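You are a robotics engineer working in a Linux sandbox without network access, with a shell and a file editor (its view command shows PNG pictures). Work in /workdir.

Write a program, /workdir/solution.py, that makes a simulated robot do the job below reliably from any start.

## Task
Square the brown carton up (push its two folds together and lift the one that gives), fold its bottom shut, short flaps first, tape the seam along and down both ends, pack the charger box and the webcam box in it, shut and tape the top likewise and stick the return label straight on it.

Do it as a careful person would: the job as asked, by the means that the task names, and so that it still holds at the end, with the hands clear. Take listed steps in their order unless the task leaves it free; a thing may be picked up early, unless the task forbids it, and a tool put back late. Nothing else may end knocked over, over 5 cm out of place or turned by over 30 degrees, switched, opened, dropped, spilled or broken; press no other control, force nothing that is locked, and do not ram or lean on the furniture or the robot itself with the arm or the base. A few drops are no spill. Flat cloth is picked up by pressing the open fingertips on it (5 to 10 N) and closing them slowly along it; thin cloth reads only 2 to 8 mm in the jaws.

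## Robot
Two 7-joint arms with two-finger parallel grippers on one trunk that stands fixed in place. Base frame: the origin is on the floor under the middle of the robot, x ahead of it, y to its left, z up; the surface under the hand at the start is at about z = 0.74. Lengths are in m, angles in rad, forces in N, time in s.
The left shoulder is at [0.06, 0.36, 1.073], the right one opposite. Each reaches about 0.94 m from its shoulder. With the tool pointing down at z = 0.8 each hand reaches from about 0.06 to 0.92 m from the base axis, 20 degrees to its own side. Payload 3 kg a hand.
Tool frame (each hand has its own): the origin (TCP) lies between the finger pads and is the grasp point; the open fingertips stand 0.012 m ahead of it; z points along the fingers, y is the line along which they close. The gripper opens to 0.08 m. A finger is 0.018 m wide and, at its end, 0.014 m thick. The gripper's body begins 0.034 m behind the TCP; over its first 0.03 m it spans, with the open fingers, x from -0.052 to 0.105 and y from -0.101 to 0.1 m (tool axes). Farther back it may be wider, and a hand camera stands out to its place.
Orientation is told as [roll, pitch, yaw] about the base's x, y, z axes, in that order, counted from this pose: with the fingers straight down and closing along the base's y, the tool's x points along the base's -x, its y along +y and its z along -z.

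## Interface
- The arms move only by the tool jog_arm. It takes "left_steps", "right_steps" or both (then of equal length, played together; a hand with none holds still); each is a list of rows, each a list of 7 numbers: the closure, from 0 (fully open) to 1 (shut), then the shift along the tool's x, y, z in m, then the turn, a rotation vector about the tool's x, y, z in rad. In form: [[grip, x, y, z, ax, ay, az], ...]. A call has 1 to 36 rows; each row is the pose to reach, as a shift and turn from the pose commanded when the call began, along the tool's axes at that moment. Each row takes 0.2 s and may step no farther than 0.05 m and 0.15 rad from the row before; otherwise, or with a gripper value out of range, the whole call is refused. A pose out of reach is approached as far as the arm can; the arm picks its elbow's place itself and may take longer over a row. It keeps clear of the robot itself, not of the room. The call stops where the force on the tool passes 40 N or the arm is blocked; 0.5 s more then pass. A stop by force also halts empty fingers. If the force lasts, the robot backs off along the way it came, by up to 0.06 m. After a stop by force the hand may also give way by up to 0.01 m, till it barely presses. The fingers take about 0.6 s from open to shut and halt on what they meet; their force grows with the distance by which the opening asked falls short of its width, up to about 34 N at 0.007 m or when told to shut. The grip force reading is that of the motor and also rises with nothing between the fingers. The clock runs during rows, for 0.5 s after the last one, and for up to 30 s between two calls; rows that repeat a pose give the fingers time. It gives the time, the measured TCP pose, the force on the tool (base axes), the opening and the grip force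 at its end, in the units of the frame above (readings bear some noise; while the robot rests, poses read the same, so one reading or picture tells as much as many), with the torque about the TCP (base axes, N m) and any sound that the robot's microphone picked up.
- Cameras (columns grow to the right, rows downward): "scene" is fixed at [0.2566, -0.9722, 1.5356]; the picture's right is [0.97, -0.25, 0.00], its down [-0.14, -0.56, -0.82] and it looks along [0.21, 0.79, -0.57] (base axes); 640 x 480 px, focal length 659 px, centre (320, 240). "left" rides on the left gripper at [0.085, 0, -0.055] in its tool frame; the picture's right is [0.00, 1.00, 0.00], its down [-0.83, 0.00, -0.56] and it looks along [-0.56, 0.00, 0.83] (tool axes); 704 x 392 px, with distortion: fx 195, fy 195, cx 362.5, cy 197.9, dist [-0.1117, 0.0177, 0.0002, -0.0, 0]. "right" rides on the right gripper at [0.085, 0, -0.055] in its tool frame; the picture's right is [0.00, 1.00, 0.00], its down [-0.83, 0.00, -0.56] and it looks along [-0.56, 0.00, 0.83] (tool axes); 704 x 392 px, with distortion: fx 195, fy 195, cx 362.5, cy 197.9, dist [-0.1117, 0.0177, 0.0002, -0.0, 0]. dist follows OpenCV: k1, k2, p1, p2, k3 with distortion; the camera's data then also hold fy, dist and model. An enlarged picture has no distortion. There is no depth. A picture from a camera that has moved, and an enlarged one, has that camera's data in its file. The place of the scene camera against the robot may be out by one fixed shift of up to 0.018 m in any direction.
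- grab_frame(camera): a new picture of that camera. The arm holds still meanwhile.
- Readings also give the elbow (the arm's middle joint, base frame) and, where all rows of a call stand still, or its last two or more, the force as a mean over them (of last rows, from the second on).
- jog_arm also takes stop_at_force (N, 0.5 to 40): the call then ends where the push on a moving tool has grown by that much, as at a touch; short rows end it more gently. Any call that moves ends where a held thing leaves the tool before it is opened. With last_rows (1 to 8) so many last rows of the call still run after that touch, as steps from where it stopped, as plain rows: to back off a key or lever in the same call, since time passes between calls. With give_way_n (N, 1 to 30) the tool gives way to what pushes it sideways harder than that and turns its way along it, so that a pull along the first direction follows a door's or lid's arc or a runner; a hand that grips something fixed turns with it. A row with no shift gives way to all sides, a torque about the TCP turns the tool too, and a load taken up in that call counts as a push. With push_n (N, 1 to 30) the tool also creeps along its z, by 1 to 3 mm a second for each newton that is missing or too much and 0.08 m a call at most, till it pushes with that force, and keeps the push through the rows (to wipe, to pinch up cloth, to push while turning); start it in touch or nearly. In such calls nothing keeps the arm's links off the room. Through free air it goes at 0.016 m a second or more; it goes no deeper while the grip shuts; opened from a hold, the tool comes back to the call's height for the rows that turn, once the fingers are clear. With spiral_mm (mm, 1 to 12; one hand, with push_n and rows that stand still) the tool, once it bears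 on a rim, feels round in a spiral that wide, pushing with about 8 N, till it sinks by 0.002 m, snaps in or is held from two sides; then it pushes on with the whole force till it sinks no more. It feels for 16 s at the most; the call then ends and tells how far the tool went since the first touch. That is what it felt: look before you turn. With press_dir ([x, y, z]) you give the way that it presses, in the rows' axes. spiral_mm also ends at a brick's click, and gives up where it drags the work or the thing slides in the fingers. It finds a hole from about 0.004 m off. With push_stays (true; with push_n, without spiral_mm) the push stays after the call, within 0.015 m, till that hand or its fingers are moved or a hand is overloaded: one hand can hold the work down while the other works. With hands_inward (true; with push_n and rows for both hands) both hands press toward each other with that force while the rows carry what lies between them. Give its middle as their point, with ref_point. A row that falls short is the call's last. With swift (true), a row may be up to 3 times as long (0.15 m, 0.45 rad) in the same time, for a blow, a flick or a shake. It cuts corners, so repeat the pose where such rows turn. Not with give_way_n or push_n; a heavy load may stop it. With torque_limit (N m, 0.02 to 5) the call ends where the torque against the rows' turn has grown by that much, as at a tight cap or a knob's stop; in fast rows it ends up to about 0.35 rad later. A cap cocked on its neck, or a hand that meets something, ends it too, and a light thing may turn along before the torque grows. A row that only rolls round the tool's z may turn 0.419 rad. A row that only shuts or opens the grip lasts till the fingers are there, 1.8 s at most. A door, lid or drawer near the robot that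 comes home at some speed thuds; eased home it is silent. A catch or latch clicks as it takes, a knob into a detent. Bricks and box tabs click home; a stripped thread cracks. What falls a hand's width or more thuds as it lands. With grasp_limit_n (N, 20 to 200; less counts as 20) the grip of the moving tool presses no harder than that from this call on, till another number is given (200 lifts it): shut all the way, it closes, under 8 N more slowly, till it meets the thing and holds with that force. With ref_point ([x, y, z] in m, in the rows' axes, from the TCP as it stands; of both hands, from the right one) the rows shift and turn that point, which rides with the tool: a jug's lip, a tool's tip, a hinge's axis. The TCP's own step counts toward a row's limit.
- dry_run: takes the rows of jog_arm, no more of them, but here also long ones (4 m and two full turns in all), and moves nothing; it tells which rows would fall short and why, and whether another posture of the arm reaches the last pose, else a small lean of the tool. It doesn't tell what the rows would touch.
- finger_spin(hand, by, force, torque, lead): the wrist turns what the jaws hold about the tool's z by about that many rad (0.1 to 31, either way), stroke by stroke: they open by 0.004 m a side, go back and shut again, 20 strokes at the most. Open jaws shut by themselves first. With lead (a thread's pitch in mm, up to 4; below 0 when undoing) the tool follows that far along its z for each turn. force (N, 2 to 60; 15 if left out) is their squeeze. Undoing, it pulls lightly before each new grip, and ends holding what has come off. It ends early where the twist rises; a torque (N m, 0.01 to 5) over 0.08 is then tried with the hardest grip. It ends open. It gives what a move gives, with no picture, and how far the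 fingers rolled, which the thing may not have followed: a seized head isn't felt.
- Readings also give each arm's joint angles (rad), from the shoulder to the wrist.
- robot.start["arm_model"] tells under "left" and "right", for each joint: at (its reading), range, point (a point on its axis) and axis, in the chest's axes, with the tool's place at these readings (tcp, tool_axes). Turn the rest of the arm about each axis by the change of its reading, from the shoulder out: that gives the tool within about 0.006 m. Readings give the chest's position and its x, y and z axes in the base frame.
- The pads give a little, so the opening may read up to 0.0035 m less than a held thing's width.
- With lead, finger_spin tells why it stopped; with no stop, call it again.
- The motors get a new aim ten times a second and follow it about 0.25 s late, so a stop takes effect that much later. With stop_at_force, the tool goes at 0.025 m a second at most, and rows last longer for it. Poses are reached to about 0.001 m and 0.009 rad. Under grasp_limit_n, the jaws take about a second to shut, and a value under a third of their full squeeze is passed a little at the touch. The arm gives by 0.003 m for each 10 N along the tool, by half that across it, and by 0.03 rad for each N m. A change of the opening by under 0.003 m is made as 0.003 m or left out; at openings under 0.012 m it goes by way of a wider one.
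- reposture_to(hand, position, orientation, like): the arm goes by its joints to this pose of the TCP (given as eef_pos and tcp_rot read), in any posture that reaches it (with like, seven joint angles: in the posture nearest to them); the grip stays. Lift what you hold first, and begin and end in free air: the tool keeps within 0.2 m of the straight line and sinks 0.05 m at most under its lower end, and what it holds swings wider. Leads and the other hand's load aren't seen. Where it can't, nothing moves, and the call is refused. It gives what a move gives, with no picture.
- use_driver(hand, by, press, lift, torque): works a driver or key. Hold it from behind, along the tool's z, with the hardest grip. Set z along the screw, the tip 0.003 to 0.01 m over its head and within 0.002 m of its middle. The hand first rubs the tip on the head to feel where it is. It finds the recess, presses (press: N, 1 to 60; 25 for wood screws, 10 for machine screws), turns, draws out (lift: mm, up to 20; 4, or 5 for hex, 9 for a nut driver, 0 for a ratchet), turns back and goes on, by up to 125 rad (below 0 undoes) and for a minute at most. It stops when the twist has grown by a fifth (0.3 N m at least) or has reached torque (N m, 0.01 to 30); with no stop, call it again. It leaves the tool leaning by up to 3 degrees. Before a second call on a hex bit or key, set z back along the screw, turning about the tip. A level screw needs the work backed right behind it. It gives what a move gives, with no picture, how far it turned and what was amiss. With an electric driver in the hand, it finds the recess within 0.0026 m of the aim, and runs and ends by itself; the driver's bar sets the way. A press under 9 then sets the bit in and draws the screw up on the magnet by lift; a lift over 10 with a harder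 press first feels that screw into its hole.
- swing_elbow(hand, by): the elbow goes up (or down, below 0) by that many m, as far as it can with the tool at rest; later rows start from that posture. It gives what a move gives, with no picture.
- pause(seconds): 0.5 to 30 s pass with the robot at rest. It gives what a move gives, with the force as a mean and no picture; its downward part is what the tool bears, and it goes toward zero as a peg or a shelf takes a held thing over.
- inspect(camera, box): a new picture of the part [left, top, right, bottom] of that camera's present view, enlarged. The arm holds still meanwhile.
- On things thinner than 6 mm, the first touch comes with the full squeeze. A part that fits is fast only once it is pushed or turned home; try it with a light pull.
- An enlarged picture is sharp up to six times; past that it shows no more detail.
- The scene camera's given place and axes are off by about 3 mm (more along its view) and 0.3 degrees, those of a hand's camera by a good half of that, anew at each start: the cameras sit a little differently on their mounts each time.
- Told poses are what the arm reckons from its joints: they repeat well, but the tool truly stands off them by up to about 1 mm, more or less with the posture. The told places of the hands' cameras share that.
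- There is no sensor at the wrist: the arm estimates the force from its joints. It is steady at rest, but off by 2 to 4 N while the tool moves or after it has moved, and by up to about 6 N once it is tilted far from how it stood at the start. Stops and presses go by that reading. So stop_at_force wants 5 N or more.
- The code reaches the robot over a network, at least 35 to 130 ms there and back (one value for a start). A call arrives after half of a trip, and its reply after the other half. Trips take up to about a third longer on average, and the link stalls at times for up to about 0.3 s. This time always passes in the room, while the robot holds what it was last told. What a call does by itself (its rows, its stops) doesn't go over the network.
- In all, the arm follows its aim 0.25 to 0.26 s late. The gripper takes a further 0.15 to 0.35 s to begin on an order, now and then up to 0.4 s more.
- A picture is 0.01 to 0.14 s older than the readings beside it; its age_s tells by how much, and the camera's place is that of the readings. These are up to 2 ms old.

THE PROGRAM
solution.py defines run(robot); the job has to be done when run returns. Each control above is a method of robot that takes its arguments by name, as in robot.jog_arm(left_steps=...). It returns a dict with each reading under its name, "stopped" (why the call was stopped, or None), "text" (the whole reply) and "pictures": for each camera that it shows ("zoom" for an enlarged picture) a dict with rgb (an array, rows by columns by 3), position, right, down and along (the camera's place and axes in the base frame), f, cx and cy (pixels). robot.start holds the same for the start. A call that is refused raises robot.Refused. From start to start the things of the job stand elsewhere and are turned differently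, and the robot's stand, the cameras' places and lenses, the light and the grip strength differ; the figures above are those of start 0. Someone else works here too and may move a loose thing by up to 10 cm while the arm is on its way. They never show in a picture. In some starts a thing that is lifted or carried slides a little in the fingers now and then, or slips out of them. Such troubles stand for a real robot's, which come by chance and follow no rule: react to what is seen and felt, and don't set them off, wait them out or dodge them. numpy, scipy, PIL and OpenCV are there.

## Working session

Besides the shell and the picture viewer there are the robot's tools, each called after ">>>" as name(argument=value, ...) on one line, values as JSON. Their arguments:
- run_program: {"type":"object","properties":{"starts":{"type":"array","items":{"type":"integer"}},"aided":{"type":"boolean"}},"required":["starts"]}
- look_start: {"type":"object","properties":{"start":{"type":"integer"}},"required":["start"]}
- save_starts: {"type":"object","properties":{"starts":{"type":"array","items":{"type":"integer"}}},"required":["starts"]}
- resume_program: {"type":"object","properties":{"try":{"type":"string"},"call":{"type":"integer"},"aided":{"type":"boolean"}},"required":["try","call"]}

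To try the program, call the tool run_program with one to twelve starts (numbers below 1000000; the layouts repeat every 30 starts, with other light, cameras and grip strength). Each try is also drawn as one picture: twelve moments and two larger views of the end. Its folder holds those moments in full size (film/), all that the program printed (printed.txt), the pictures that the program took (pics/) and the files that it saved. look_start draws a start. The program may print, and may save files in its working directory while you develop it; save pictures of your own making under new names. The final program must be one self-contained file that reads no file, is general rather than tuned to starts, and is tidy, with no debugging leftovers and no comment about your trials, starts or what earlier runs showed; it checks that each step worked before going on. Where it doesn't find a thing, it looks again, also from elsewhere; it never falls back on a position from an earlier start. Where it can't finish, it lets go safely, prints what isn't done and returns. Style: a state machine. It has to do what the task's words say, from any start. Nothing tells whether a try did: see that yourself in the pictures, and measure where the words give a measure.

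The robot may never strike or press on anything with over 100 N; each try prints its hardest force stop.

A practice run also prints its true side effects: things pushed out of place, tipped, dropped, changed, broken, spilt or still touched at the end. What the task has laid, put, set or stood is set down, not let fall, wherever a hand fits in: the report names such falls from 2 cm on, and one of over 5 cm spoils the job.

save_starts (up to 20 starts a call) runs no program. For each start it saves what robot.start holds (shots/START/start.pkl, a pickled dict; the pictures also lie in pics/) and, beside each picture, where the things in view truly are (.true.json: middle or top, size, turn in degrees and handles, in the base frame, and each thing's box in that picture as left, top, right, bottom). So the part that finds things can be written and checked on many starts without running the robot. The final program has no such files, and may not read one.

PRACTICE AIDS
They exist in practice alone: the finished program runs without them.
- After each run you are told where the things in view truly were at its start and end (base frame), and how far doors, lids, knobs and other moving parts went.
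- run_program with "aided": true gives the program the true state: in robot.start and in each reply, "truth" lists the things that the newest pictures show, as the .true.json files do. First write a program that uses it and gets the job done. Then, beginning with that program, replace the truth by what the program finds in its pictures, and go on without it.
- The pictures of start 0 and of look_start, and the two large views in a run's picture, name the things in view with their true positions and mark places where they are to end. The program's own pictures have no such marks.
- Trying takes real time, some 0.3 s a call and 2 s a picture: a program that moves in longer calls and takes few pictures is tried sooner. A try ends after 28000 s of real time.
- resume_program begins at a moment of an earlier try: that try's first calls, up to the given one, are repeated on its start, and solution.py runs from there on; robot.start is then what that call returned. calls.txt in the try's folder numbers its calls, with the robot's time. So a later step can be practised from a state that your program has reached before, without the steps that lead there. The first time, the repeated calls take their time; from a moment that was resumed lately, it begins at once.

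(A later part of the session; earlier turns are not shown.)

View /tmp/packed.png

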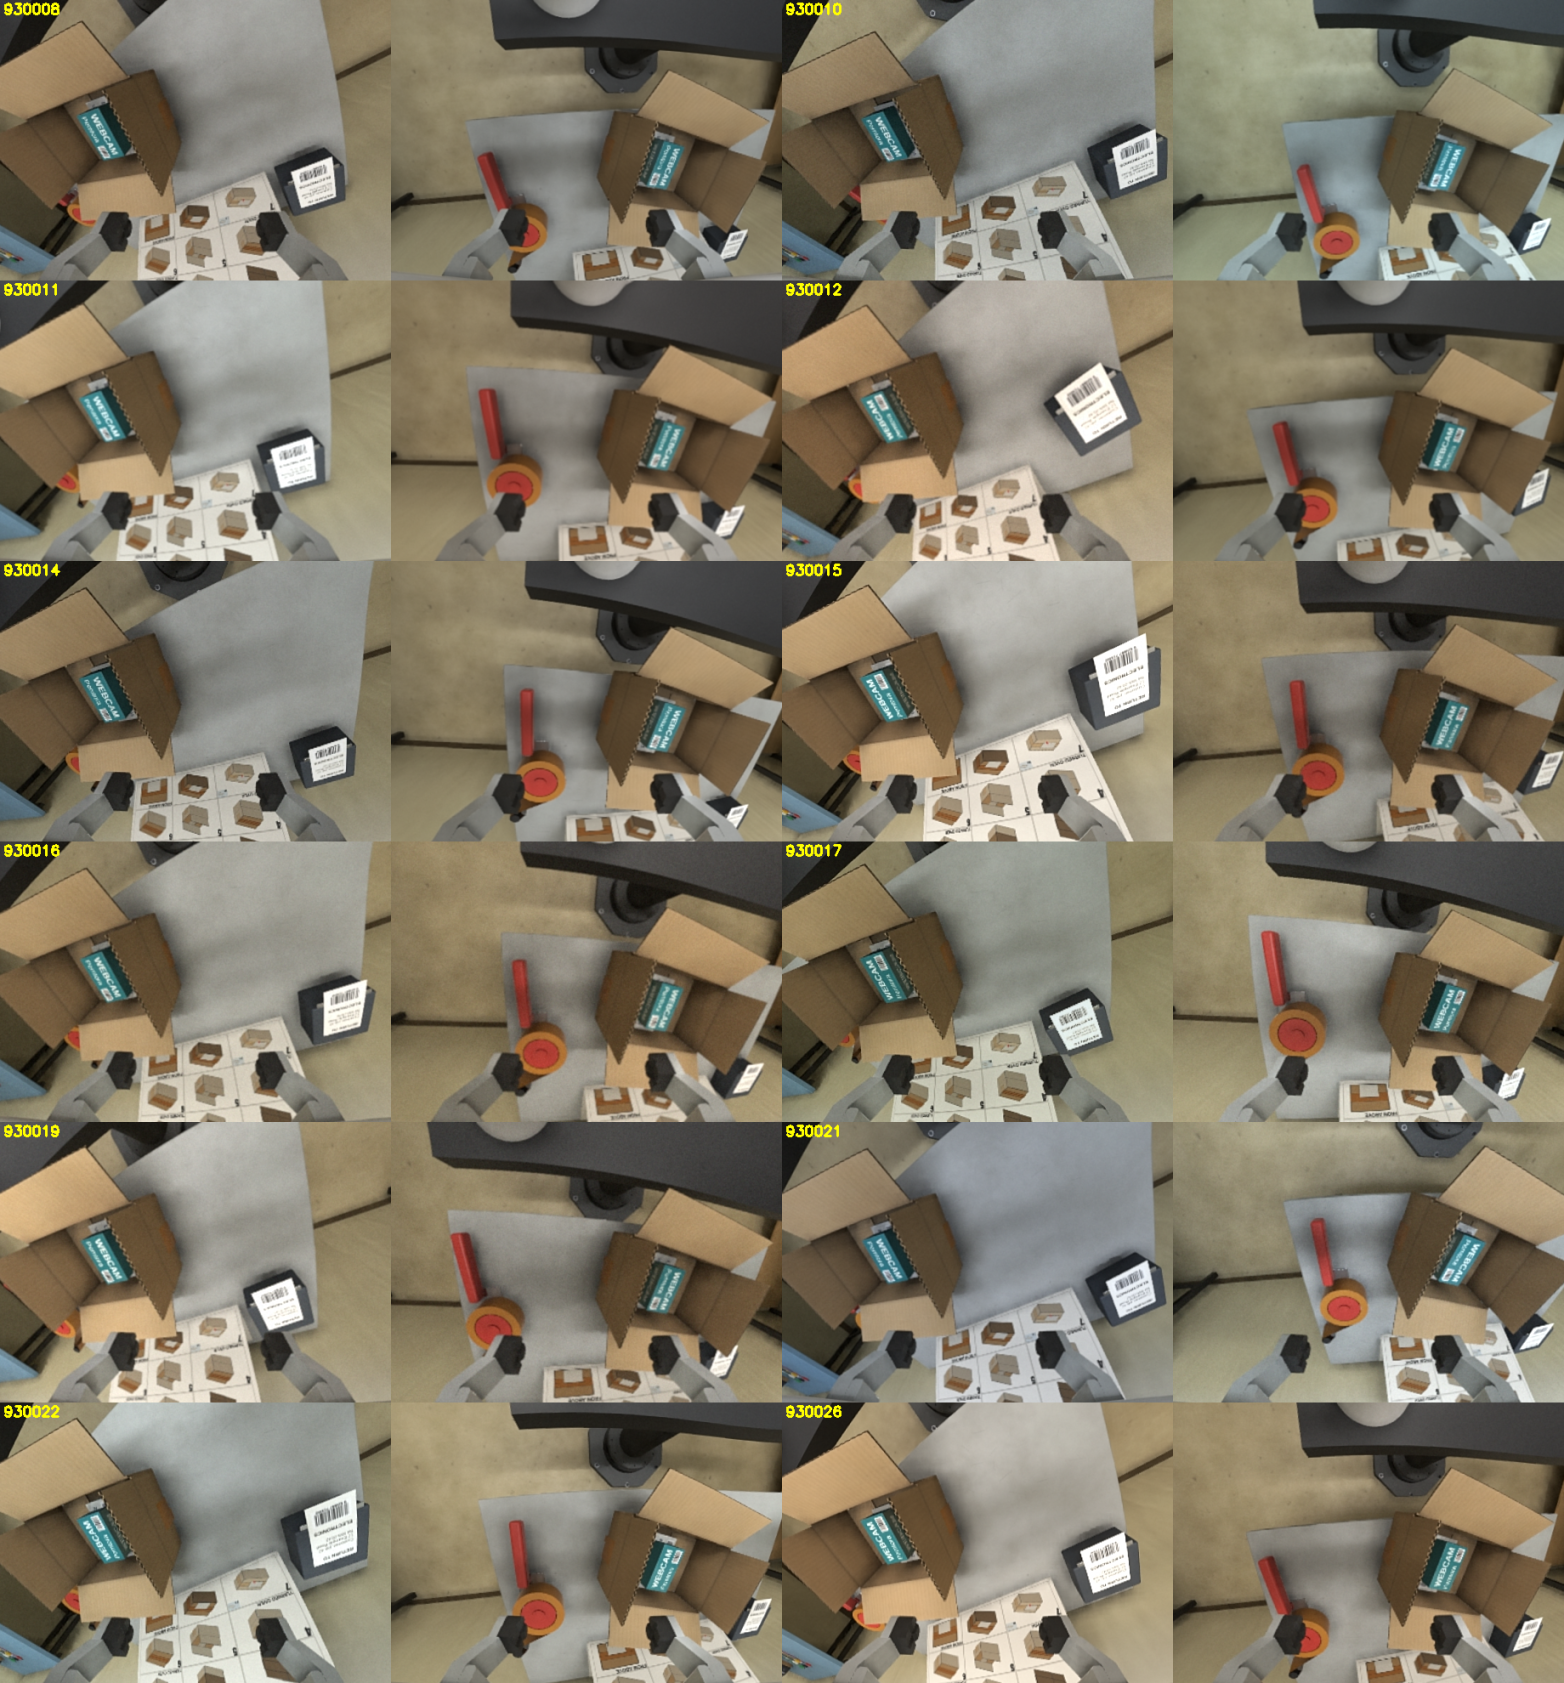

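>>> run_program(starts=[930000,930001,930002,930003,930004,930005,930006,930007,930009,930013,930018,930020])

```text
start 930000: the program ran to its end; ended at 1205 s after 641 calls; force stops 0; side effects: none; picture: runs/102_start930000/film.png
truly, at the start (base frame, m): brown carton middle [0.496, -0.039, 0.742], turned -69.0 degrees; charger box middle [0.45, 0.172, 0.758], turned 96.0 degrees; brown carton inside top [0.455, -0.056, 0.818], turned -69.0 degrees; webcam box middle [0.603, 0.149, 0.76], turned 50.0 degrees; return label middle [0.718, 0.171, 0.815], turned -94.0 degrees; brown carton back wall middle [0.551, -0.179, 0.751], turned to 178.0 degrees (shut 90.0, open 0.0); brown carton right wall middle [0.564, -0.212, 0.744], turned to 2.0 degrees (shut 90.0, open 0.0); carton leaflet middle [0.809, -0.13, 0.882], turned -90.0 degrees; brown carton right top flap middle [0.643, -0.181, 0.744], turned to -0.0 degrees (shut 90.0, open 0.0); brown carton back top flap middle [0.634, -0.147, 0.751], turned to 0.0 degrees (shut 90.0, open 0.0); red tape gun middle [0.558, -0.395, 0.769], turned 1.0 degrees; brown carton right bottom flap middle [0.485, -0.243, 0.744], turned to -0.0 degrees (shut 90.0, open 0.0); brown carton back bottom flap middle [0.469, -0.211, 0.751], turned to 0.0 degrees (shut 90.0, open 0.0); brown carton front top flap middle [0.579, -0.007, 0.742], turned to 0.0 degrees (shut 90.0, open 0.0); brown carton left top flap middle [0.563, 0.024, 0.748], turned to 0.0 degrees (shut 90.0, open 0.0); brown carton left wall middle [0.484, -0.007, 0.748], turned to 2.0 degrees (shut 90.0, open 0.0)
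truly, at the end (base frame, m): brown carton middle [0.513, -0.217, 0.792], turned -100.0 degrees; return label middle [0.466, -0.212, 0.846], turned 167.0 degrees; brown carton right top flap middle [0.423, -0.278, 0.838], turned to 91.1 degrees (shut 90.0, open 0.0); brown carton right wall middle [0.417, -0.316, 0.792], turned to 87.7 degrees (shut 90.0, open 0.0); brown carton back top flap middle [0.399, -0.202, 0.843], turned to 89.5 degrees (shut 90.0, open 0.0); brown carton front top flap middle [0.476, -0.21, 0.844], turned to 88.8 degrees (shut 90.0, open 0.0); red tape gun middle [0.557, -0.427, 0.769], turned 3.0 degrees
truly, parts that move: brown carton back wall turns from 90 (shut) to 0 (open) degrees: 178 at the start, 45.5 to 178 on the way, 92.3 at the end; brown carton right wall turns from 90 (shut) to 0 (open) degrees: 2 at the start, 2 to 134.5 on the way, 87.7 at the end; brown carton right top flap turns from 90 (shut) to 0 (open) degrees: -0 at the start, -0.1 to 150.3 on the way, 91.1 at the end; brown carton back top flap turns from 90 (shut) to 0 (open) degrees: 0 at the start, -88.3 to 90.3 on the way, 89.5 at the end; brown carton right bottom flap turns from 90 (shut) to 0 (open) degrees: -0 at the start, -0 to 160.9 on the way, 94.6 at the end; brown carton back bottom flap turns from 90 (shut) to 0 (open) degrees: 0 at the start, -2.1 to 90.4 on the way, 90 at the end; brown carton front top flap turns from 90 (shut) to 0 (open) degrees: 0 at the start, -87.8 to 90.3 on the way, 88.8 at the end; brown carton left top flap turns from 90 (shut) to 0 (open) degrees: 0 at the start, 0 to 147.5 on the way, 89.7 at the end
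Done.

start 930001: the program ran to its end; ended at 1205 s after 642 calls; force stops 0; side effects: none; picture: runs/102_start930001/film.png
truly, at the start (base frame, m): brown carton middle [0.513, -0.145, 0.742], turned -92.0 degrees; charger box middle [0.387, 0.052, 0.758], turned -104.0 degrees; brown carton inside top [0.468, -0.144, 0.818], turned -92.0 degrees; webcam box middle [0.574, 0.069, 0.76], turned 10.0 degrees; return label middle [0.7, 0.083, 0.815], turned -101.0 degrees; brown carton back wall middle [0.507, -0.295, 0.751], turned to 178.0 degrees (shut 90.0, open 0.0); brown carton right wall middle [0.505, -0.331, 0.744], turned to 2.0 degrees (shut 90.0, open 0.0); brown carton back top flap middle [0.595, -0.299, 0.751], turned to 0.0 degrees (shut 90.0, open 0.0); red tape gun middle [0.488, -0.498, 0.769], turned 15.0 degrees; carton leaflet middle [0.746, -0.245, 0.882], turned -90.0 degrees; brown carton right bottom flap middle [0.42, -0.327, 0.744], turned to -0.0 degrees (shut 90.0, open 0.0); brown carton back bottom flap middle [0.418, -0.291, 0.751], turned to 0.0 degrees (shut 90.0, open 0.0); label feeder middle [0.726, 0.078, 0.777], turned -101.0 degrees; brown carton front top flap middle [0.602, -0.149, 0.742], turned to 0.0 degrees (shut 90.0, open 0.0); brown carton left wall middle [0.514, -0.11, 0.748], turned to 2.0 degrees (shut 90.0, open 0.0); brown carton left top flap middle [0.599, -0.114, 0.748], turned to 0.0 degrees (shut 90.0, open 0.0)
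truly, at the end (base frame, m): brown carton middle [0.464, -0.209, 0.792], turned -100.0 degrees; return label middle [0.415, -0.209, 0.846], turned 168.0 degrees; brown carton right top flap middle [0.374, -0.272, 0.838], turned to 91.7 degrees (shut 90.0, open 0.0); brown carton right wall middle [0.369, -0.31, 0.792], turned to 87.5 degrees (shut 90.0, open 0.0); red tape gun middle [0.485, -0.495, 0.769], turned 17.0 degrees; brown carton front top flap middle [0.426, -0.203, 0.843], turned to 89.4 degrees (shut 90.0, open 0.0); brown carton back top flap middle [0.349, -0.196, 0.843], turned to 89.8 degrees (shut 90.0, open 0.0)
truly, parts that move: brown carton back wall turns from 90 (shut) to 0 (open) degrees: 178 at the start, 45.1 to 178 on the way, 92.5 at the end; brown carton right wall turns from 90 (shut) to 0 (open) degrees: 2 at the start, 2 to 134.9 on the way, 87.5 at the end; brown carton back top flap turns from 90 (shut) to 0 (open) degrees: 0 at the start, -87.8 to 90.3 on the way, 89.8 at the end; brown carton right bottom flap turns from 90 (shut) to 0 (open) degrees: -0 at the start, -0 to 158.6 on the way, 93.2 at the end; brown carton back bottom flap turns from 90 (shut) to 0 (open) degrees: 0 at the start, -1.5 to 90.5 on the way, 90 at the end; brown carton front top flap turns from 90 (shut) to 0 (open) degrees: 0 at the start, -87.9 to 90.3 on the way, 89.4 at the end; brown carton left wall turns from 90 (shut) to 0 (open) degrees: 2 at the start, 2 to 134.9 on the way, 87.5 at the end; brown carton left top flap turns from 90 (shut) to 0 (open) degrees: 0 at the start, -0.2 to 145.7 on the way, 89.7 at the end
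Done.

start 930002: the program ran to its end; ended at 1157 s after 652 calls; force stops 0; side effects: none; picture: runs/102_start930002/film.png
truly, at the start (base frame, m): brown carton middle [0.42, -0.155, 0.742], turned -90.0 degrees; charger box middle [0.318, 0.068, 0.758], turned 16.0 degrees; brown carton inside top [0.375, -0.155, 0.818], turned -90.0 degrees; webcam box middle [0.474, 0.054, 0.76], turned 136.0 degrees; return label middle [0.6, 0.085, 0.815], turned -90.0 degrees; carton leaflet middle [0.709, -0.23, 0.882], turned -90.0 degrees; label feeder middle [0.626, 0.085, 0.777], turned -90.0 degrees; brown carton back top flap middle [0.509, -0.305, 0.751], turned to 0.0 degrees (shut 90.0, open 0.0); red tape gun middle [0.454, -0.526, 0.769], turned 2.0 degrees; brown carton back wall middle [0.42, -0.305, 0.751], turned to 178.0 degrees (shut 90.0, open 0.0); brown carton back bottom flap middle [0.331, -0.305, 0.751], turned to 0.0 degrees (shut 90.0, open 0.0); brown carton front top flap middle [0.509, -0.155, 0.742], turned to 0.0 degrees (shut 90.0, open 0.0); brown carton left top flap middle [0.505, -0.12, 0.748], turned to 0.0 degrees (shut 90.0, open 0.0); brown carton left wall middle [0.42, -0.12, 0.748], turned to 2.0 degrees (shut 90.0, open 0.0); brown carton front bottom flap middle [0.331, -0.155, 0.742], turned to 0.0 degrees (shut 90.0, open 0.0); brown carton left bottom flap middle [0.335, -0.12, 0.748], turned to 0.0 degrees (shut 90.0, open 0.0)
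truly, at the end (base frame, m): brown carton middle [0.471, -0.261, 0.792], turned -108.0 degrees; return label middle [0.425, -0.248, 0.845], turned 162.0 degrees; brown carton right top flap middle [0.372, -0.31, 0.837], turned to 93.0 degrees (shut 90.0, open 0.0); brown carton front top flap middle [0.434, -0.249, 0.843], turned to 90.3 degrees (shut 90.0, open 0.0); brown carton right wall middle [0.362, -0.346, 0.792], turned to 87.5 degrees (shut 90.0, open 0.0); brown carton back top flap middle [0.359, -0.231, 0.843], turned to 90.1 degrees (shut 90.0, open 0.0); red tape gun middle [0.452, -0.524, 0.769], turned 4.0 degrees; brown carton left top flap middle [0.421, -0.17, 0.839], turned to 90.0 degrees (shut 90.0, open 0.0)
truly, parts that move: brown carton back top flap turns from 90 (shut) to 0 (open) degrees: 0 at the start, -87.4 to 90.3 on the way, 90.1 at the end; brown carton back wall turns from 90 (shut) to 0 (open) degrees: 178 at the start, 45.4 to 178 on the way, 92.5 at the end; brown carton back bottom flap turns from 90 (shut) to 0 (open) degrees: 0 at the start, -1.7 to 90.5 on the way, 90 at the end; brown carton front top flap turns from 90 (shut) to 0 (open) degrees: 0 at the start, -87.6 to 90.3 on the way, 90.3 at the end; brown carton left top flap turns from 90 (shut) to 0 (open) degrees: 0 at the start, -0.2 to 145 on the way, 90 at the end; brown carton left wall turns from 90 (shut) to 0 (open) degrees: 2 at the start, 2 to 134.6 on the way, 87.5 at the end; brown carton front bottom flap turns from 90 (shut) to 0 (open) degrees: 0 at the start, -1.5 to 90.4 on the way, 90 at the end; brown carton left bottom flap turns from 90 (shut) to 0 (open) degrees: 0 at the start, -0.3 to 145.3 on the way, 89.7 at the end
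Done.

start 930003: the program ran to its end; ended at 1231 s after 675 calls; force stops 0; side effects: none; picture: runs/102_start930003/film.png
truly, at the start (base frame, m): brown carton middle [0.512, -0.016, 0.742], turned -101.0 degrees; charger box middle [0.372, 0.227, 0.758], turned 146.0 degrees; brown carton inside top [0.469, -0.007, 0.818], turned -101.0 degrees; webcam box middle [0.534, 0.265, 0.76], turned -33.0 degrees; return label middle [0.65, 0.235, 0.815], turned -90.0 degrees; carton leaflet middle [0.759, -0.08, 0.882], turned -90.0 degrees; brown carton back top flap middle [0.57, -0.18, 0.751], turned to 0.0 degrees (shut 90.0, open 0.0); brown carton front top flap middle [0.599, -0.033, 0.742], turned to 0.0 degrees (shut 90.0, open 0.0); brown carton left top flap middle [0.603, 0.002, 0.748], turned to 0.0 degrees (shut 90.0, open 0.0); brown carton back wall middle [0.483, -0.163, 0.751], turned to 178.0 degrees (shut 90.0, open 0.0); brown carton left wall middle [0.519, 0.019, 0.748], turned to 2.0 degrees (shut 90.0, open 0.0); brown carton back bottom flap middle [0.396, -0.145, 0.751], turned to 0.0 degrees (shut 90.0, open 0.0); brown carton front bottom flap middle [0.425, 0.002, 0.742], turned to 0.0 degrees (shut 90.0, open 0.0); label feeder middle [0.676, 0.235, 0.777], turned -90.0 degrees; brown carton left bottom flap middle [0.436, 0.035, 0.748], turned to 0.0 degrees (shut 90.0, open 0.0); red tape gun middle [0.504, -0.376, 0.769], turned 2.0 degrees
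truly, at the end (base frame, m): brown carton middle [0.498, -0.202, 0.792], turned -101.0 degrees; return label middle [0.455, -0.197, 0.845], turned 168.0 degrees; brown carton right top flap middle [0.407, -0.262, 0.838], turned to 91.6 degrees (shut 90.0, open 0.0); brown carton right wall middle [0.401, -0.3, 0.792], turned to 87.7 degrees (shut 90.0, open 0.0); red tape gun middle [0.504, -0.408, 0.769], turned 3.0 degrees; brown carton front top flap middle [0.461, -0.195, 0.843], turned to 90.3 degrees (shut 90.0, open 0.0); brown carton back top flap middle [0.384, -0.186, 0.843], turned to 90.2 degrees (shut 90.0, open 0.0)
truly, parts that move: brown carton back top flap turns from 90 (shut) to 0 (open) degrees: 0 at the start, -87.9 to 90.4 on the way, 90.2 at the end; brown carton front top flap turns from 90 (shut) to 0 (open) degrees: 0 at the start, -88.1 to 90.3 on the way, 90.3 at the end; brown carton left top flap turns from 90 (shut) to 0 (open) degrees: 0 at the start, 0 to 148 on the way, 90 at the end; brown carton back wall turns from 90 (shut) to 0 (open) degrees: 178 at the start, 45.2 to 178 on the way, 92.3 at the end; brown carton left wall turns from 90 (shut) to 0 (open) degrees: 2 at the start, 2 to 134.8 on the way, 87.7 at the end; brown carton back bottom flap turns from 90 (shut) to 0 (open) degrees: 0 at the start, -2.2 to 90.5 on the way, 90 at the end; brown carton front bottom flap turns from 90 (shut) to 0 (open) degrees: 0 at the start, -1.3 to 90.4 on the way, 90 at the end; brown carton left bottom flap turns from 90 (shut) to 0 (open) degrees: 0 at the start, -0.2 to 146.8 on the way, 89.7 at the end
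Done.

start 930004: the program ran to its end; ended at 1212 s after 684 calls; force stops 0; side effects: none; picture: runs/102_start930004/film.png
truly, at the start (base frame, m): brown carton middle [0.464, -0.104, 0.742], turned -95.0 degrees; charger box middle [0.355, 0.106, 0.758], turned 99.0 degrees; brown carton inside top [0.42, -0.101, 0.818], turned -95.0 degrees; webcam box middle [0.509, 0.125, 0.76], turned -123.0 degrees; return label middle [0.625, 0.132, 0.815], turned -86.0 degrees; carton leaflet middle [0.71, -0.182, 0.882], turned -91.0 degrees; brown carton back top flap middle [0.541, -0.261, 0.751], turned to 0.0 degrees (shut 90.0, open 0.0); brown carton back wall middle [0.452, -0.254, 0.751], turned to 178.0 degrees (shut 90.0, open 0.0); label feeder middle [0.651, 0.134, 0.777], turned -86.0 degrees; red tape gun middle [0.451, -0.439, 0.769], turned 7.0 degrees; brown carton front top flap middle [0.553, -0.112, 0.742], turned to 0.0 degrees (shut 90.0, open 0.0); brown carton back bottom flap middle [0.364, -0.247, 0.751], turned to 0.0 degrees (shut 90.0, open 0.0); brown carton left top flap middle [0.552, -0.076, 0.748], turned to 0.0 degrees (shut 90.0, open 0.0); brown carton left wall middle [0.467, -0.069, 0.748], turned to 2.0 degrees (shut 90.0, open 0.0); brown carton front bottom flap middle [0.376, -0.097, 0.742], turned to 0.0 degrees (shut 90.0, open 0.0); brown carton left bottom flap middle [0.383, -0.063, 0.748], turned to 0.0 degrees (shut 90.0, open 0.0)
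truly, at the end (base frame, m): return label middle [0.428, -0.235, 0.847], turned 162.0 degrees; brown carton right top flap middle [0.373, -0.296, 0.837], turned to 92.5 degrees (shut 90.0, open 0.0); brown carton front top flap middle [0.435, -0.235, 0.844], turned to 88.2 degrees (shut 90.0, open 0.0); brown carton right wall middle [0.363, -0.333, 0.792], turned to 87.5 degrees (shut 90.0, open 0.0); red tape gun middle [0.45, -0.438, 0.769], turned 9.0 degrees; brown carton back top flap middle [0.36, -0.217, 0.843], turned to 89.7 degrees (shut 90.0, open 0.0)
truly, parts that move: brown carton back top flap turns from 90 (shut) to 0 (open) degrees: 0 at the start, -87.8 to 90.3 on the way, 89.7 at the end; brown carton back wall turns from 90 (shut) to 0 (open) degrees: 178 at the start, 45.5 to 178 on the way, 92.5 at the end; brown carton front top flap turns from 90 (shut) to 0 (open) degrees: 0 at the start, -88.4 to 90.3 on the way, 88.2 at the end; brown carton back bottom flap turns from 90 (shut) to 0 (open) degrees: 0 at the start, -1.5 to 90.5 on the way, 90 at the end; brown carton left top flap turns from 90 (shut) to 0 (open) degrees: 0 at the start, -0.1 to 147.2 on the way, 89.7 at the end; brown carton left wall turns from 90 (shut) to 0 (open) degrees: 2 at the start, 2 to 134.5 on the way, 87.5 at the end; brown carton front bottom flap turns from 90 (shut) to 0 (open) degrees: 0 at the start, -1.5 to 90.3 on the way, 90 at the end; brown carton left bottom flap turns from 90 (shut) to 0 (open) degrees: 0 at the start, -0.2 to 147.2 on the way, 89.7 at the end
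Done.

start 930005: the program ran to its end; ended at 1259 s after 698 calls; force stops 0; side effects: none; picture: runs/102_start930005/film.png
truly, at the start (base frame, m): brown carton middle [0.37, -0.147, 0.742], turned -75.0 degrees; charger box middle [0.34, 0.059, 0.758], turned 79.0 degrees; brown carton inside top [0.327, -0.159, 0.818], turned -75.0 degrees; webcam box middle [0.477, 0.07, 0.76], turned -173.0 degrees; return label middle [0.615, 0.084, 0.815], turned -108.0 degrees; label feeder middle [0.639, 0.076, 0.777], turned -108.0 degrees; brown carton back top flap middle [0.495, -0.269, 0.751], turned to 0.0 degrees (shut 90.0, open 0.0); brown carton back wall middle [0.409, -0.292, 0.751], turned to 178.0 degrees (shut 90.0, open 0.0); brown carton right wall middle [0.418, -0.326, 0.744], turned to 2.0 degrees (shut 90.0, open 0.0); brown carton front top flap middle [0.456, -0.124, 0.742], turned to 0.0 degrees (shut 90.0, open 0.0); brown carton left top flap middle [0.443, -0.091, 0.748], turned to 0.0 degrees (shut 90.0, open 0.0); brown carton left wall middle [0.361, -0.113, 0.748], turned to 2.0 degrees (shut 90.0, open 0.0); brown carton back bottom flap middle [0.323, -0.315, 0.751], turned to 0.0 degrees (shut 90.0, open 0.0); carton leaflet middle [0.705, -0.298, 0.882], turned -88.0 degrees; brown carton right bottom flap middle [0.336, -0.348, 0.744], turned to -0.0 degrees (shut 90.0, open 0.0); brown carton front bottom flap middle [0.284, -0.17, 0.742], turned to 0.0 degrees (shut 90.0, open 0.0)
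truly, at the end (base frame, m): brown carton middle [0.452, -0.212, 0.792], turned -101.0 degrees; return label middle [0.405, -0.207, 0.846], turned 168.0 degrees; brown carton right top flap middle [0.361, -0.273, 0.838], turned to 92.5 degrees (shut 90.0, open 0.0); red tape gun middle [0.446, -0.477, 0.769], turned 2.0 degrees; brown carton right wall middle [0.355, -0.31, 0.792], turned to 87.5 degrees (shut 90.0, open 0.0); brown carton front top flap middle [0.415, -0.205, 0.844], turned to 88.7 degrees (shut 90.0, open 0.0); brown carton back top flap middle [0.338, -0.196, 0.843], turned to 89.6 degrees (shut 90.0, open 0.0)
truly, parts that move: brown carton back top flap turns from 90 (shut) to 0 (open) degrees: 0 at the start, -87.8 to 90.3 on the way, 89.6 at the end; brown carton back wall turns from 90 (shut) to 0 (open) degrees: 178 at the start, 46.5 to 178 on the way, 92.5 at the end; brown carton right wall turns from 90 (shut) to 0 (open) degrees: 2 at the start, 2 to 133.5 on the way, 87.5 at the end; brown carton front top flap turns from 90 (shut) to 0 (open) degrees: 0 at the start, -87.3 to 90.3 on the way, 88.7 at the end; brown carton left top flap turns from 90 (shut) to 0 (open) degrees: 0 at the start, -0.1 to 146.5 on the way, 89.7 at the end; brown carton left wall turns from 90 (shut) to 0 (open) degrees: 2 at the start, 2 to 133.5 on the way, 87.5 at the end; brown carton back bottom flap turns from 90 (shut) to 0 (open) degrees: 0 at the start, -2.4 to 90.5 on the way, 90 at the end; brown carton right bottom flap turns from 90 (shut) to 0 (open) degrees: -0 at the start, -0.3 to 158.9 on the way, 93.4 at the end
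take_gun: a move was stopped: stopped in row 4 (right hand): the held thing left the tool; the commanded pose is now the measured one
take_gun: a move was stopped: stopped in row 4 (right hand): the held thing left the tool; the commanded pose is now the measured one
Done.

start 930006: the program ran to its end; ended at 1178 s after 637 calls; force stops 1, the hardest at 40 N; side effects: none; picture: runs/102_start930006/film.png
truly, at the start (base frame, m): brown carton middle [0.538, -0.118, 0.742], turned -93.0 degrees; charger box middle [0.36, 0.057, 0.758], turned 71.0 degrees; brown carton inside top [0.493, -0.116, 0.818], turned -93.0 degrees; webcam box middle [0.482, 0.083, 0.76], turned 21.0 degrees; return label middle [0.626, 0.072, 0.815], turned -85.0 degrees; label feeder middle [0.652, 0.075, 0.777], turned -85.0 degrees; carton leaflet middle [0.757, -0.227, 0.882], turned -89.0 degrees; brown carton back wall middle [0.531, -0.268, 0.751], turned to 178.0 degrees (shut 90.0, open 0.0); brown carton back top flap middle [0.62, -0.272, 0.751], turned to 0.0 degrees (shut 90.0, open 0.0); brown carton right wall middle [0.529, -0.303, 0.744], turned to 2.0 degrees (shut 90.0, open 0.0); brown carton right top flap middle [0.614, -0.307, 0.744], turned to -0.0 degrees (shut 90.0, open 0.0); brown carton back bottom flap middle [0.442, -0.264, 0.751], turned to 0.0 degrees (shut 90.0, open 0.0); brown carton right bottom flap middle [0.444, -0.299, 0.744], turned to -0.0 degrees (shut 90.0, open 0.0); brown carton front top flap middle [0.626, -0.122, 0.742], turned to 0.0 degrees (shut 90.0, open 0.0); brown carton left wall middle [0.539, -0.083, 0.748], turned to 2.0 degrees (shut 90.0, open 0.0); brown carton left top flap middle [0.624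, -0.087, 0.748], turned to 0.0 degrees (shut 90.0, open 0.0)
truly, at the end (base frame, m): brown carton middle [0.471, -0.26, 0.792], turned -108.0 degrees; return label middle [0.424, -0.247, 0.845], turned 161.0 degrees; brown carton right top flap middle [0.372, -0.308, 0.838], turned to 91.5 degrees (shut 90.0, open 0.0); brown carton front top flap middle [0.435, -0.248, 0.843], turned to 90.3 degrees (shut 90.0, open 0.0); brown carton right wall middle [0.362, -0.345, 0.792], turned to 87.4 degrees (shut 90.0, open 0.0); brown carton back top flap middle [0.359, -0.23, 0.843], turned to 90.1 degrees (shut 90.0, open 0.0); red tape gun middle [0.479, -0.528, 0.769], turned 2.0 degrees; brown carton left top flap middle [0.422, -0.169, 0.839], turned to 90.0 degrees (shut 90.0, open 0.0)
truly, parts that move: brown carton back wall turns from 90 (shut) to 0 (open) degrees: 178 at the start, 45.5 to 178 on the way, 92.6 at the end; brown carton back top flap turns from 90 (shut) to 0 (open) degrees: 0 at the start, -88.5 to 90.3 on the way, 90.1 at the end; brown carton right wall turns from 90 (shut) to 0 (open) degrees: 2 at the start, 2 to 134.5 on the way, 87.4 at the end; brown carton right top flap turns from 90 (shut) to 0 (open) degrees: -0 at the start, -0.2 to 150.9 on the way, 91.5 at the end; brown carton back bottom flap turns from 90 (shut) to 0 (open) degrees: 0 at the start, -2.4 to 90.5 on the way, 90 at the end; brown carton right bottom flap turns from 90 (shut) to 0 (open) degrees: -0 at the start, -0.1 to 160.6 on the way, 94.5 at the end; brown carton front top flap turns from 90 (shut) to 0 (open) degrees: 0 at the start, -88.3 to 90.3 on the way, 90.3 at the end; brown carton left wall turns from 90 (shut) to 0 (open) degrees: 2 at the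 start, 2 to 134.6 on the way, 87.4 at the end
take_gun: a move was stopped: stopped in row 4 (right hand): the held thing left the tool; the commanded pose is now the measured one
Done.

start 930007: the program ran to its end; ended at 1239 s after 678 calls; force stops 0; side effects: none; picture: runs/102_start930007/film.png
truly, at the start (base frame, m): brown carton middle [0.487, -0.026, 0.742], turned -85.0 degrees; charger box middle [0.439, 0.179, 0.758], turned -161.0 degrees; brown carton inside top [0.443, -0.03, 0.818], turned -85.0 degrees; webcam box middle [0.62, 0.21, 0.76], turned -49.0 degrees; return label middle [0.761, 0.223, 0.815], turned -83.0 degrees; brown carton back top flap middle [0.589, -0.167, 0.751], turned to 0.0 degrees (shut 90.0, open 0.0); brown carton back wall middle [0.501, -0.175, 0.751], turned to 178.0 degrees (shut 90.0, open 0.0); brown carton right top flap middle [0.589, -0.202, 0.744], turned to -0.0 degrees (shut 90.0, open 0.0); brown carton right wall middle [0.504, -0.21, 0.744], turned to 2.0 degrees (shut 90.0, open 0.0); carton leaflet middle [0.808, -0.081, 0.882], turned -91.0 degrees; brown carton back bottom flap middle [0.413, -0.183, 0.751], turned to 0.0 degrees (shut 90.0, open 0.0); brown carton front top flap middle [0.575, -0.017, 0.742], turned to 0.0 degrees (shut 90.0, open 0.0); brown carton right bottom flap middle [0.42, -0.218, 0.744], turned to -0.0 degrees (shut 90.0, open 0.0); red tape gun middle [0.542, -0.356, 0.769], turned -8.0 degrees; brown carton left top flap middle [0.568, 0.017, 0.748], turned to 0.0 degrees (shut 90.0, open 0.0); brown carton left wall middle [0.484, 0.009, 0.748], turned to 2.0 degrees (shut 90.0, open 0.0)
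truly, at the end (base frame, m): brown carton middle [0.536, -0.155, 0.792], turned -117.0 degrees; return label middle [0.49, -0.142, 0.845], turned 153.0 degrees; brown carton right top flap middle [0.432, -0.189, 0.837], turned to 93.5 degrees (shut 90.0, open 0.0); red tape gun middle [0.539, -0.37, 0.769], turned -5.0 degrees
truly, parts that move: brown carton back top flap turns from 90 (shut) to 0 (open) degrees: 0 at the start, -88.4 to 90.3 on the way, 90.1 at the end; brown carton back wall turns from 90 (shut) to 0 (open) degrees: 178 at the start, 45 to 178 on the way, 92.5 at the end; brown carton right top flap turns from 90 (shut) to 0 (open) degrees: -0 at the start, -0.1 to 154.1 on the way, 93.5 at the end; brown carton right wall turns from 90 (shut) to 0 (open) degrees: 2 at the start, 2 to 135 on the way, 87.5 at the end; brown carton back bottom flap turns from 90 (shut) to 0 (open) degrees: 0 at the start, -1.8 to 90.4 on the way, 90 at the end; brown carton front top flap turns from 90 (shut) to 0 (open) degrees: 0 at the start, -87.7 to 90.3 on the way, 90.3 at the end; brown carton right bottom flap turns from 90 (shut) to 0 (open) degrees: -0 at the start, -0.2 to 157.1 on the way, 92.3 at the end; brown carton left top flap turns from 90 (shut) to 0 (open) degrees: 0 at the start, -0.4 to 146.1 on the way, 90 at the end
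Done.

start 930009: the program ran to its end; ended at 1247 s after 657 calls; force stops 1, the hardest at 40 N; side effects: none; picture: runs/102_start930009/film.png
truly, at the start (base frame, m): brown carton middle [0.444, -0.065, 0.742], turned -96.0 degrees; charger box middle [0.355, 0.162, 0.758], turned -101.0 degrees; brown carton inside top [0.4, -0.06, 0.818], turned -96.0 degrees; webcam box middle [0.478, 0.191, 0.76], turned 60.0 degrees; return label middle [0.6, 0.185, 0.815], turned -90.0 degrees; carton leaflet middle [0.709, -0.13, 0.882], turned -90.0 degrees; brown carton back top flap middle [0.516, -0.224, 0.751], turned to 0.0 degrees (shut 90.0, open 0.0); brown carton front top flap middle [0.532, -0.075, 0.742], turned to 0.0 degrees (shut 90.0, open 0.0); brown carton left top flap middle [0.532, -0.039, 0.748], turned to 0.0 degrees (shut 90.0, open 0.0); brown carton right top flap middle [0.509, -0.258, 0.744], turned to -0.0 degrees (shut 90.0, open 0.0); brown carton back wall middle [0.428, -0.214, 0.751], turned to 178.0 degrees (shut 90.0, open 0.0); brown carton left wall middle [0.448, -0.03, 0.748], turned to 2.0 degrees (shut 90.0, open 0.0); brown carton right wall middle [0.424, -0.249, 0.744], turned to 2.0 degrees (shut 90.0, open 0.0); label feeder middle [0.626, 0.185, 0.777], turned -90.0 degrees; brown carton back bottom flap middle [0.34, -0.205, 0.751], turned to 0.0 degrees (shut 90.0, open 0.0); brown carton front bottom flap middle [0.356, -0.056, 0.742], turned to 0.0 degrees (shut 90.0, open 0.0)
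truly, at the end (base frame, m): brown carton middle [0.474, -0.237, 0.792], turned -108.0 degrees; return label middle [0.428, -0.225, 0.845], turned 161.0 degrees; brown carton right top flap middle [0.375, -0.286, 0.836], turned to 94.1 degrees (shut 90.0, open 0.0); brown carton right wall middle [0.365, -0.322, 0.792], turned to 87.5 degrees (shut 90.0, open 0.0); brown carton front top flap middle [0.438, -0.225, 0.843], turned to 90.3 degrees (shut 90.0, open 0.0); red tape gun middle [0.453, -0.425, 0.769], turned 4.0 degrees; brown carton back top flap middle [0.362, -0.207, 0.843], turned to 90.1 degrees (shut 90.0, open 0.0)
truly, parts that move: brown carton back top flap turns from 90 (shut) to 0 (open) degrees: 0 at the start, -88.2 to 90.3 on the way, 90.1 at the end; brown carton front top flap turns from 90 (shut) to 0 (open) degrees: 0 at the start, -87.1 to 90.3 on the way, 90.3 at the end; brown carton left top flap turns from 90 (shut) to 0 (open) degrees: 0 at the start, 0 to 148 on the way, 90 at the end; brown carton right top flap turns from 90 (shut) to 0 (open) degrees: -0 at the start, -0.1 to 155 on the way, 94.1 at the end; brown carton back wall turns from 90 (shut) to 0 (open) degrees: 178 at the start, 46.6 to 178 on the way, 92.5 at the end; brown carton left wall turns from 90 (shut) to 0 (open) degrees: 2 at the start, 2 to 133.4 on the way, 87.5 at the end; brown carton right wall turns from 90 (shut) to 0 (open) degrees: 2 at the start, 2 to 133.4 on the way, 87.5 at the end; brown carton back bottom flap turns from 90 (shut) to 0 (open) degrees: 0 at the start, -2.1 to 90.4 on the way, 90 at the end
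Done.

start 930013: the program ran to its end; ended at 1147 s after 637 calls; force stops 0; side effects: none; picture: runs/102_start930013/film.png
truly, at the start (base frame, m): brown carton middle [0.47, -0.155, 0.742], turned -90.0 degrees; charger box middle [0.399, 0.029, 0.758], turned 169.0 degrees; brown carton inside top [0.425, -0.155, 0.818], turned -90.0 degrees; webcam box middle [0.556, 0.016, 0.76], turned -90.0 degrees; return label middle [0.65, 0.085, 0.815], turned -90.0 degrees; label feeder middle [0.676, 0.085, 0.777], turned -90.0 degrees; carton leaflet middle [0.759, -0.23, 0.882], turned -90.0 degrees; brown carton back top flap middle [0.559, -0.305, 0.751], turned to 0.0 degrees (shut 90.0, open 0.0); brown carton back wall middle [0.47, -0.305, 0.751], turned to 178.0 degrees (shut 90.0, open 0.0); brown carton front top flap middle [0.559, -0.155, 0.742], turned to 0.0 degrees (shut 90.0, open 0.0); brown carton left top flap middle [0.555, -0.12, 0.748], turned to 0.0 degrees (shut 90.0, open 0.0); brown carton back bottom flap middle [0.381, -0.305, 0.751], turned to 0.0 degrees (shut 90.0, open 0.0); brown carton left wall middle [0.47, -0.12, 0.748], turned to 2.0 degrees (shut 90.0, open 0.0); red tape gun middle [0.504, -0.526, 0.769], turned 2.0 degrees; brown carton front bottom flap middle [0.381, -0.155, 0.742], turned to 0.0 degrees (shut 90.0, open 0.0); brown carton left bottom flap middle [0.385, -0.12, 0.748], turned to 0.0 degrees (shut 90.0, open 0.0)
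truly, at the end (base frame, m): return label middle [0.431, -0.256, 0.845], turned 161.0 degrees; brown carton right top flap middle [0.381, -0.315, 0.837], turned to 92.9 degrees (shut 90.0, open 0.0); brown carton front top flap middle [0.444, -0.255, 0.843], turned to 90.3 degrees (shut 90.0, open 0.0); brown carton right wall middle [0.37, -0.351, 0.792], turned to 87.4 degrees (shut 90.0, open 0.0); brown carton back top flap middle [0.369, -0.236, 0.843], turned to 90.1 degrees (shut 90.0, open 0.0); red tape gun middle [0.504, -0.527, 0.769], turned 4.0 degrees; brown carton left top flap middle [0.432, -0.176, 0.839], turned to 90.0 degrees (shut 90.0, open 0.0)
truly, parts that move: brown carton back top flap turns from 90 (shut) to 0 (open) degrees: 0 at the start, -87.6 to 90.3 on the way, 90.1 at the end; brown carton back wall turns from 90 (shut) to 0 (open) degrees: 178 at the start, 45.5 to 178 on the way, 92.6 at the end; brown carton front top flap turns from 90 (shut) to 0 (open) degrees: 0 at the start, -87.6 to 90.3 on the way, 90.3 at the end; brown carton left top flap turns from 90 (shut) to 0 (open) degrees: 0 at the start, 0 to 147.1 on the way, 90 at the end; brown carton back bottom flap turns from 90 (shut) to 0 (open) degrees: 0 at the start, -1.8 to 90.5 on the way, 90 at the end; brown carton left wall turns from 90 (shut) to 0 (open) degrees: 2 at the start, 2 to 134.5 on the way, 87.4 at the end; brown carton front bottom flap turns from 90 (shut) to 0 (open) degrees: 0 at the start, -1.4 to 90.3 on the way, 90 at the end; brown carton left bottom flap turns from 90 (shut) to 0 (open) degrees: 0 at the start, 0 to 145 on the way, 89.7 at the end
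Done.

start 930018: the program ran to its end; ended at 1193 s after 653 calls; force stops 2, the hardest at 44 N; side effects: none; picture: runs/102_start930018/film.png
truly, at the start (base frame, m): brown carton middle [0.42, -0.055, 0.742], turned -90.0 degrees; charger box middle [0.329, 0.205, 0.758], turned -96.0 degrees; brown carton inside top [0.375, -0.055, 0.818], turned -90.0 degrees; webcam box middle [0.437, 0.236, 0.76], turned -172.0 degrees; return label middle [0.6, 0.185, 0.815], turned -90.0 degrees; carton leaflet middle [0.709, -0.13, 0.882], turned -90.0 degrees; brown carton back top flap middle [0.509, -0.205, 0.751], turned to 0.0 degrees (shut 90.0, open 0.0); label feeder middle [0.626, 0.185, 0.777], turned -90.0 degrees; brown carton right top flap middle [0.505, -0.24, 0.744], turned to -0.0 degrees (shut 90.0, open 0.0); brown carton front top flap middle [0.509, -0.055, 0.742], turned to 0.0 degrees (shut 90.0, open 0.0); brown carton left top flap middle [0.505, -0.02, 0.748], turned to 0.0 degrees (shut 90.0, open 0.0); brown carton back wall middle [0.42, -0.205, 0.751], turned to 178.0 degrees (shut 90.0, open 0.0); brown carton right wall middle [0.42, -0.24, 0.744], turned to 2.0 degrees (shut 90.0, open 0.0); brown carton left wall middle [0.42, -0.02, 0.748], turned to 2.0 degrees (shut 90.0, open 0.0); red tape gun middle [0.454, -0.426, 0.769], turned 2.0 degrees; brown carton back bottom flap middle [0.331, -0.205, 0.751], turned to 0.0 degrees (shut 90.0, open 0.0)
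truly, at the end (base frame, m): brown carton middle [0.48, -0.267, 0.792], turned -109.0 degrees; return label middle [0.438, -0.257, 0.847], turned 159.0 degrees; brown carton right top flap middle [0.382, -0.313, 0.838], turned to 92.3 degrees (shut 90.0, open 0.0); brown carton front top flap middle [0.444, -0.254, 0.844], turned to 87.9 degrees (shut 90.0, open 0.0); brown carton right wall middle [0.37, -0.35, 0.792], turned to 88.0 degrees (shut 90.0, open 0.0); brown carton back top flap middle [0.37, -0.234, 0.843], turned to 89.5 degrees (shut 90.0, open 0.0); red tape gun middle [0.454, -0.462, 0.769], turned 4.0 degrees; brown carton left top flap middle [0.432, -0.175, 0.839], turned to 89.7 degrees (shut 90.0, open 0.0)
truly, parts that move: brown carton back top flap turns from 90 (shut) to 0 (open) degrees: 0 at the start, -87.7 to 90.3 on the way, 89.5 at the end; brown carton right top flap turns from 90 (shut) to 0 (open) degrees: -0 at the start, -0.2 to 152.3 on the way, 92.3 at the end; brown carton front top flap turns from 90 (shut) to 0 (open) degrees: 0 at the start, -88.5 to 90.3 on the way, 87.9 at the end; brown carton left top flap turns from 90 (shut) to 0 (open) degrees: 0 at the start, -0.5 to 148.1 on the way, 89.7 at the end; brown carton back wall turns from 90 (shut) to 0 (open) degrees: 178 at the start, 45 to 178 on the way, 92 at the end; brown carton right wall turns from 90 (shut) to 0 (open) degrees: 2 at the start, 2 to 135 on the way, 88 at the end; brown carton left wall turns from 90 (shut) to 0 (open) degrees: 2 at the start, 2 to 135 on the way, 88 at the end; brown carton back bottom flap turns from 90 (shut) to 0 (open) degrees: 0 at the start, -3 to 90.5 on the way, 90 at the end
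Done.

start 930020: the program ran to its end; ended at 1205 s after 679 calls; force stops 0; side effects: none; picture: runs/102_start930020/film.png
truly, at the start (base frame, m): brown carton middle [0.388, -0.088, 0.742], turned -79.0 degrees; charger box middle [0.37, 0.133, 0.758], turned 10.0 degrees; brown carton inside top [0.344, -0.097, 0.818], turned -79.0 degrees; webcam box middle [0.526, 0.147, 0.76], turned -106.0 degrees; return label middle [0.664, 0.118, 0.815], turned -80.0 degrees; carton leaflet middle [0.709, -0.18, 0.882], turned -90.0 degrees; brown carton back top flap middle [0.505, -0.218, 0.751], turned to 0.0 degrees (shut 90.0, open 0.0); brown carton right top flap middle [0.508, -0.253, 0.744], turned to -0.0 degrees (shut 90.0, open 0.0); brown carton front top flap middle [0.475, -0.071, 0.742], turned to 0.0 degrees (shut 90.0, open 0.0); brown carton back wall middle [0.417, -0.235, 0.751], turned to 178.0 degrees (shut 90.0, open 0.0); brown carton right wall middle [0.424, -0.27, 0.744], turned to 2.0 degrees (shut 90.0, open 0.0); brown carton left top flap middle [0.465, -0.037, 0.748], turned to 0.0 degrees (shut 90.0, open 0.0); brown carton left wall middle [0.381, -0.054, 0.748], turned to 2.0 degrees (shut 90.0, open 0.0); label feeder middle [0.689, 0.123, 0.777], turned -80.0 degrees; brown carton back bottom flap middle [0.33, -0.253, 0.751], turned to 0.0 degrees (shut 90.0, open 0.0); brown carton right bottom flap middle [0.341, -0.286, 0.744], turned to -0.0 degrees (shut 90.0, open 0.0)
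truly, at the end (base frame, m): brown carton middle [0.471, -0.249, 0.792], turned -108.0 degrees; return label middle [0.426, -0.236, 0.845], turned 162.0 degrees; brown carton right top flap middle [0.373, -0.297, 0.836], turned to 94.1 degrees (shut 90.0, open 0.0); brown carton right wall middle [0.362, -0.334, 0.792], turned to 87.7 degrees (shut 90.0, open 0.0); brown carton front top flap middle [0.435, -0.237, 0.843], turned to 90.3 degrees (shut 90.0, open 0.0); red tape gun middle [0.456, -0.462, 0.769], turned -7.0 degrees; brown carton back top flap middle [0.359, -0.218, 0.843], turned to 90.1 degrees (shut 90.0, open 0.0)
truly, parts that move: brown carton back top flap turns from 90 (shut) to 0 (open) degrees: 0 at the start, -87 to 90.4 on the way, 90.1 at the end; brown carton right top flap turns from 90 (shut) to 0 (open) degrees: -0 at the start, -0.1 to 155 on the way, 94.1 at the end; brown carton front top flap turns from 90 (shut) to 0 (open) degrees: 0 at the start, -88.5 to 90.3 on the way, 90.3 at the end; brown carton back wall turns from 90 (shut) to 0 (open) degrees: 178 at the start, 46.4 to 178 on the way, 92.3 at the end; brown carton right wall turns from 90 (shut) to 0 (open) degrees: 2 at the start, 2 to 133.6 on the way, 87.7 at the end; brown carton left top flap turns from 90 (shut) to 0 (open) degrees: 0 at the start, -0.3 to 143.6 on the way, 90 at the end; brown carton left wall turns from 90 (shut) to 0 (open) degrees: 2 at the start, 2 to 133.6 on the way, 87.7 at the end; brown carton back bottom flap turns from 90 (shut) to 0 (open) degrees: 0 at the start, -2.6 to 90.5 on the way, 90 at the end
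Done.
```

```bash
cd /workdir; python dev/endcheck.py 102; for s in 930006 930009 930018 930005; do echo == $s; grep -v "jog_arm$\|grab_frame$\|reposture_to$\|pause$" runs/102_start$s/calls.txt | cut -c1-220; done; echo; grep -v "jog_arm$\|grab_frame$\|reposture_to$\|pause$" runs/101_start930017/calls.txt | cut -c1-200
python - <<'E'
import cv2,glob,numpy as np
out=[]
for d in sorted(glob.glob('runs/102_*')):
    f=sorted(glob.glob(d+'/pics/*_right.png'))[-1]
    g=sorted(glob.glob(d+'/film/11_*'))[0]
    im=cv2.imread(g)[60:400,110:560].copy()
    cv2.putText(im,d[-6:],(4,16),0,0.55,(0,255,255),2); out.append(im)
M=np.vstack([np.hstack(out[i:i+4]) for i in range(0,12,4)])
cv2.imwrite('/tmp/ends.png',M)
for n in ('bottom','top','packed'):
    im=cv2.imread(f'/tmp/{n}.png'); cv2.imwrite(f'/tmp/{n}.png',cv2.resize(im,None,fx=0.7,fy=0.7,interpolation=cv2.INTER_AREA))
E
```

```text
runs/102_start930000 [293, 619]
runs/102_start930001 [290, 622]
runs/102_start930002 [314, 625]
runs/102_start930003 [294, 648]
runs/102_start930004 [336, 659]
runs/102_start930005 [344, 669]
runs/102_start930006 [293, 612]
runs/102_start930007 [327, 652]
runs/102_start930009 [307, 634]
runs/102_start930013 [302, 611]
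runs/102_start930018 [307, 627]
runs/102_start930020 [327, 653]
== 930006
== 930009
== 930018
== 930005
```

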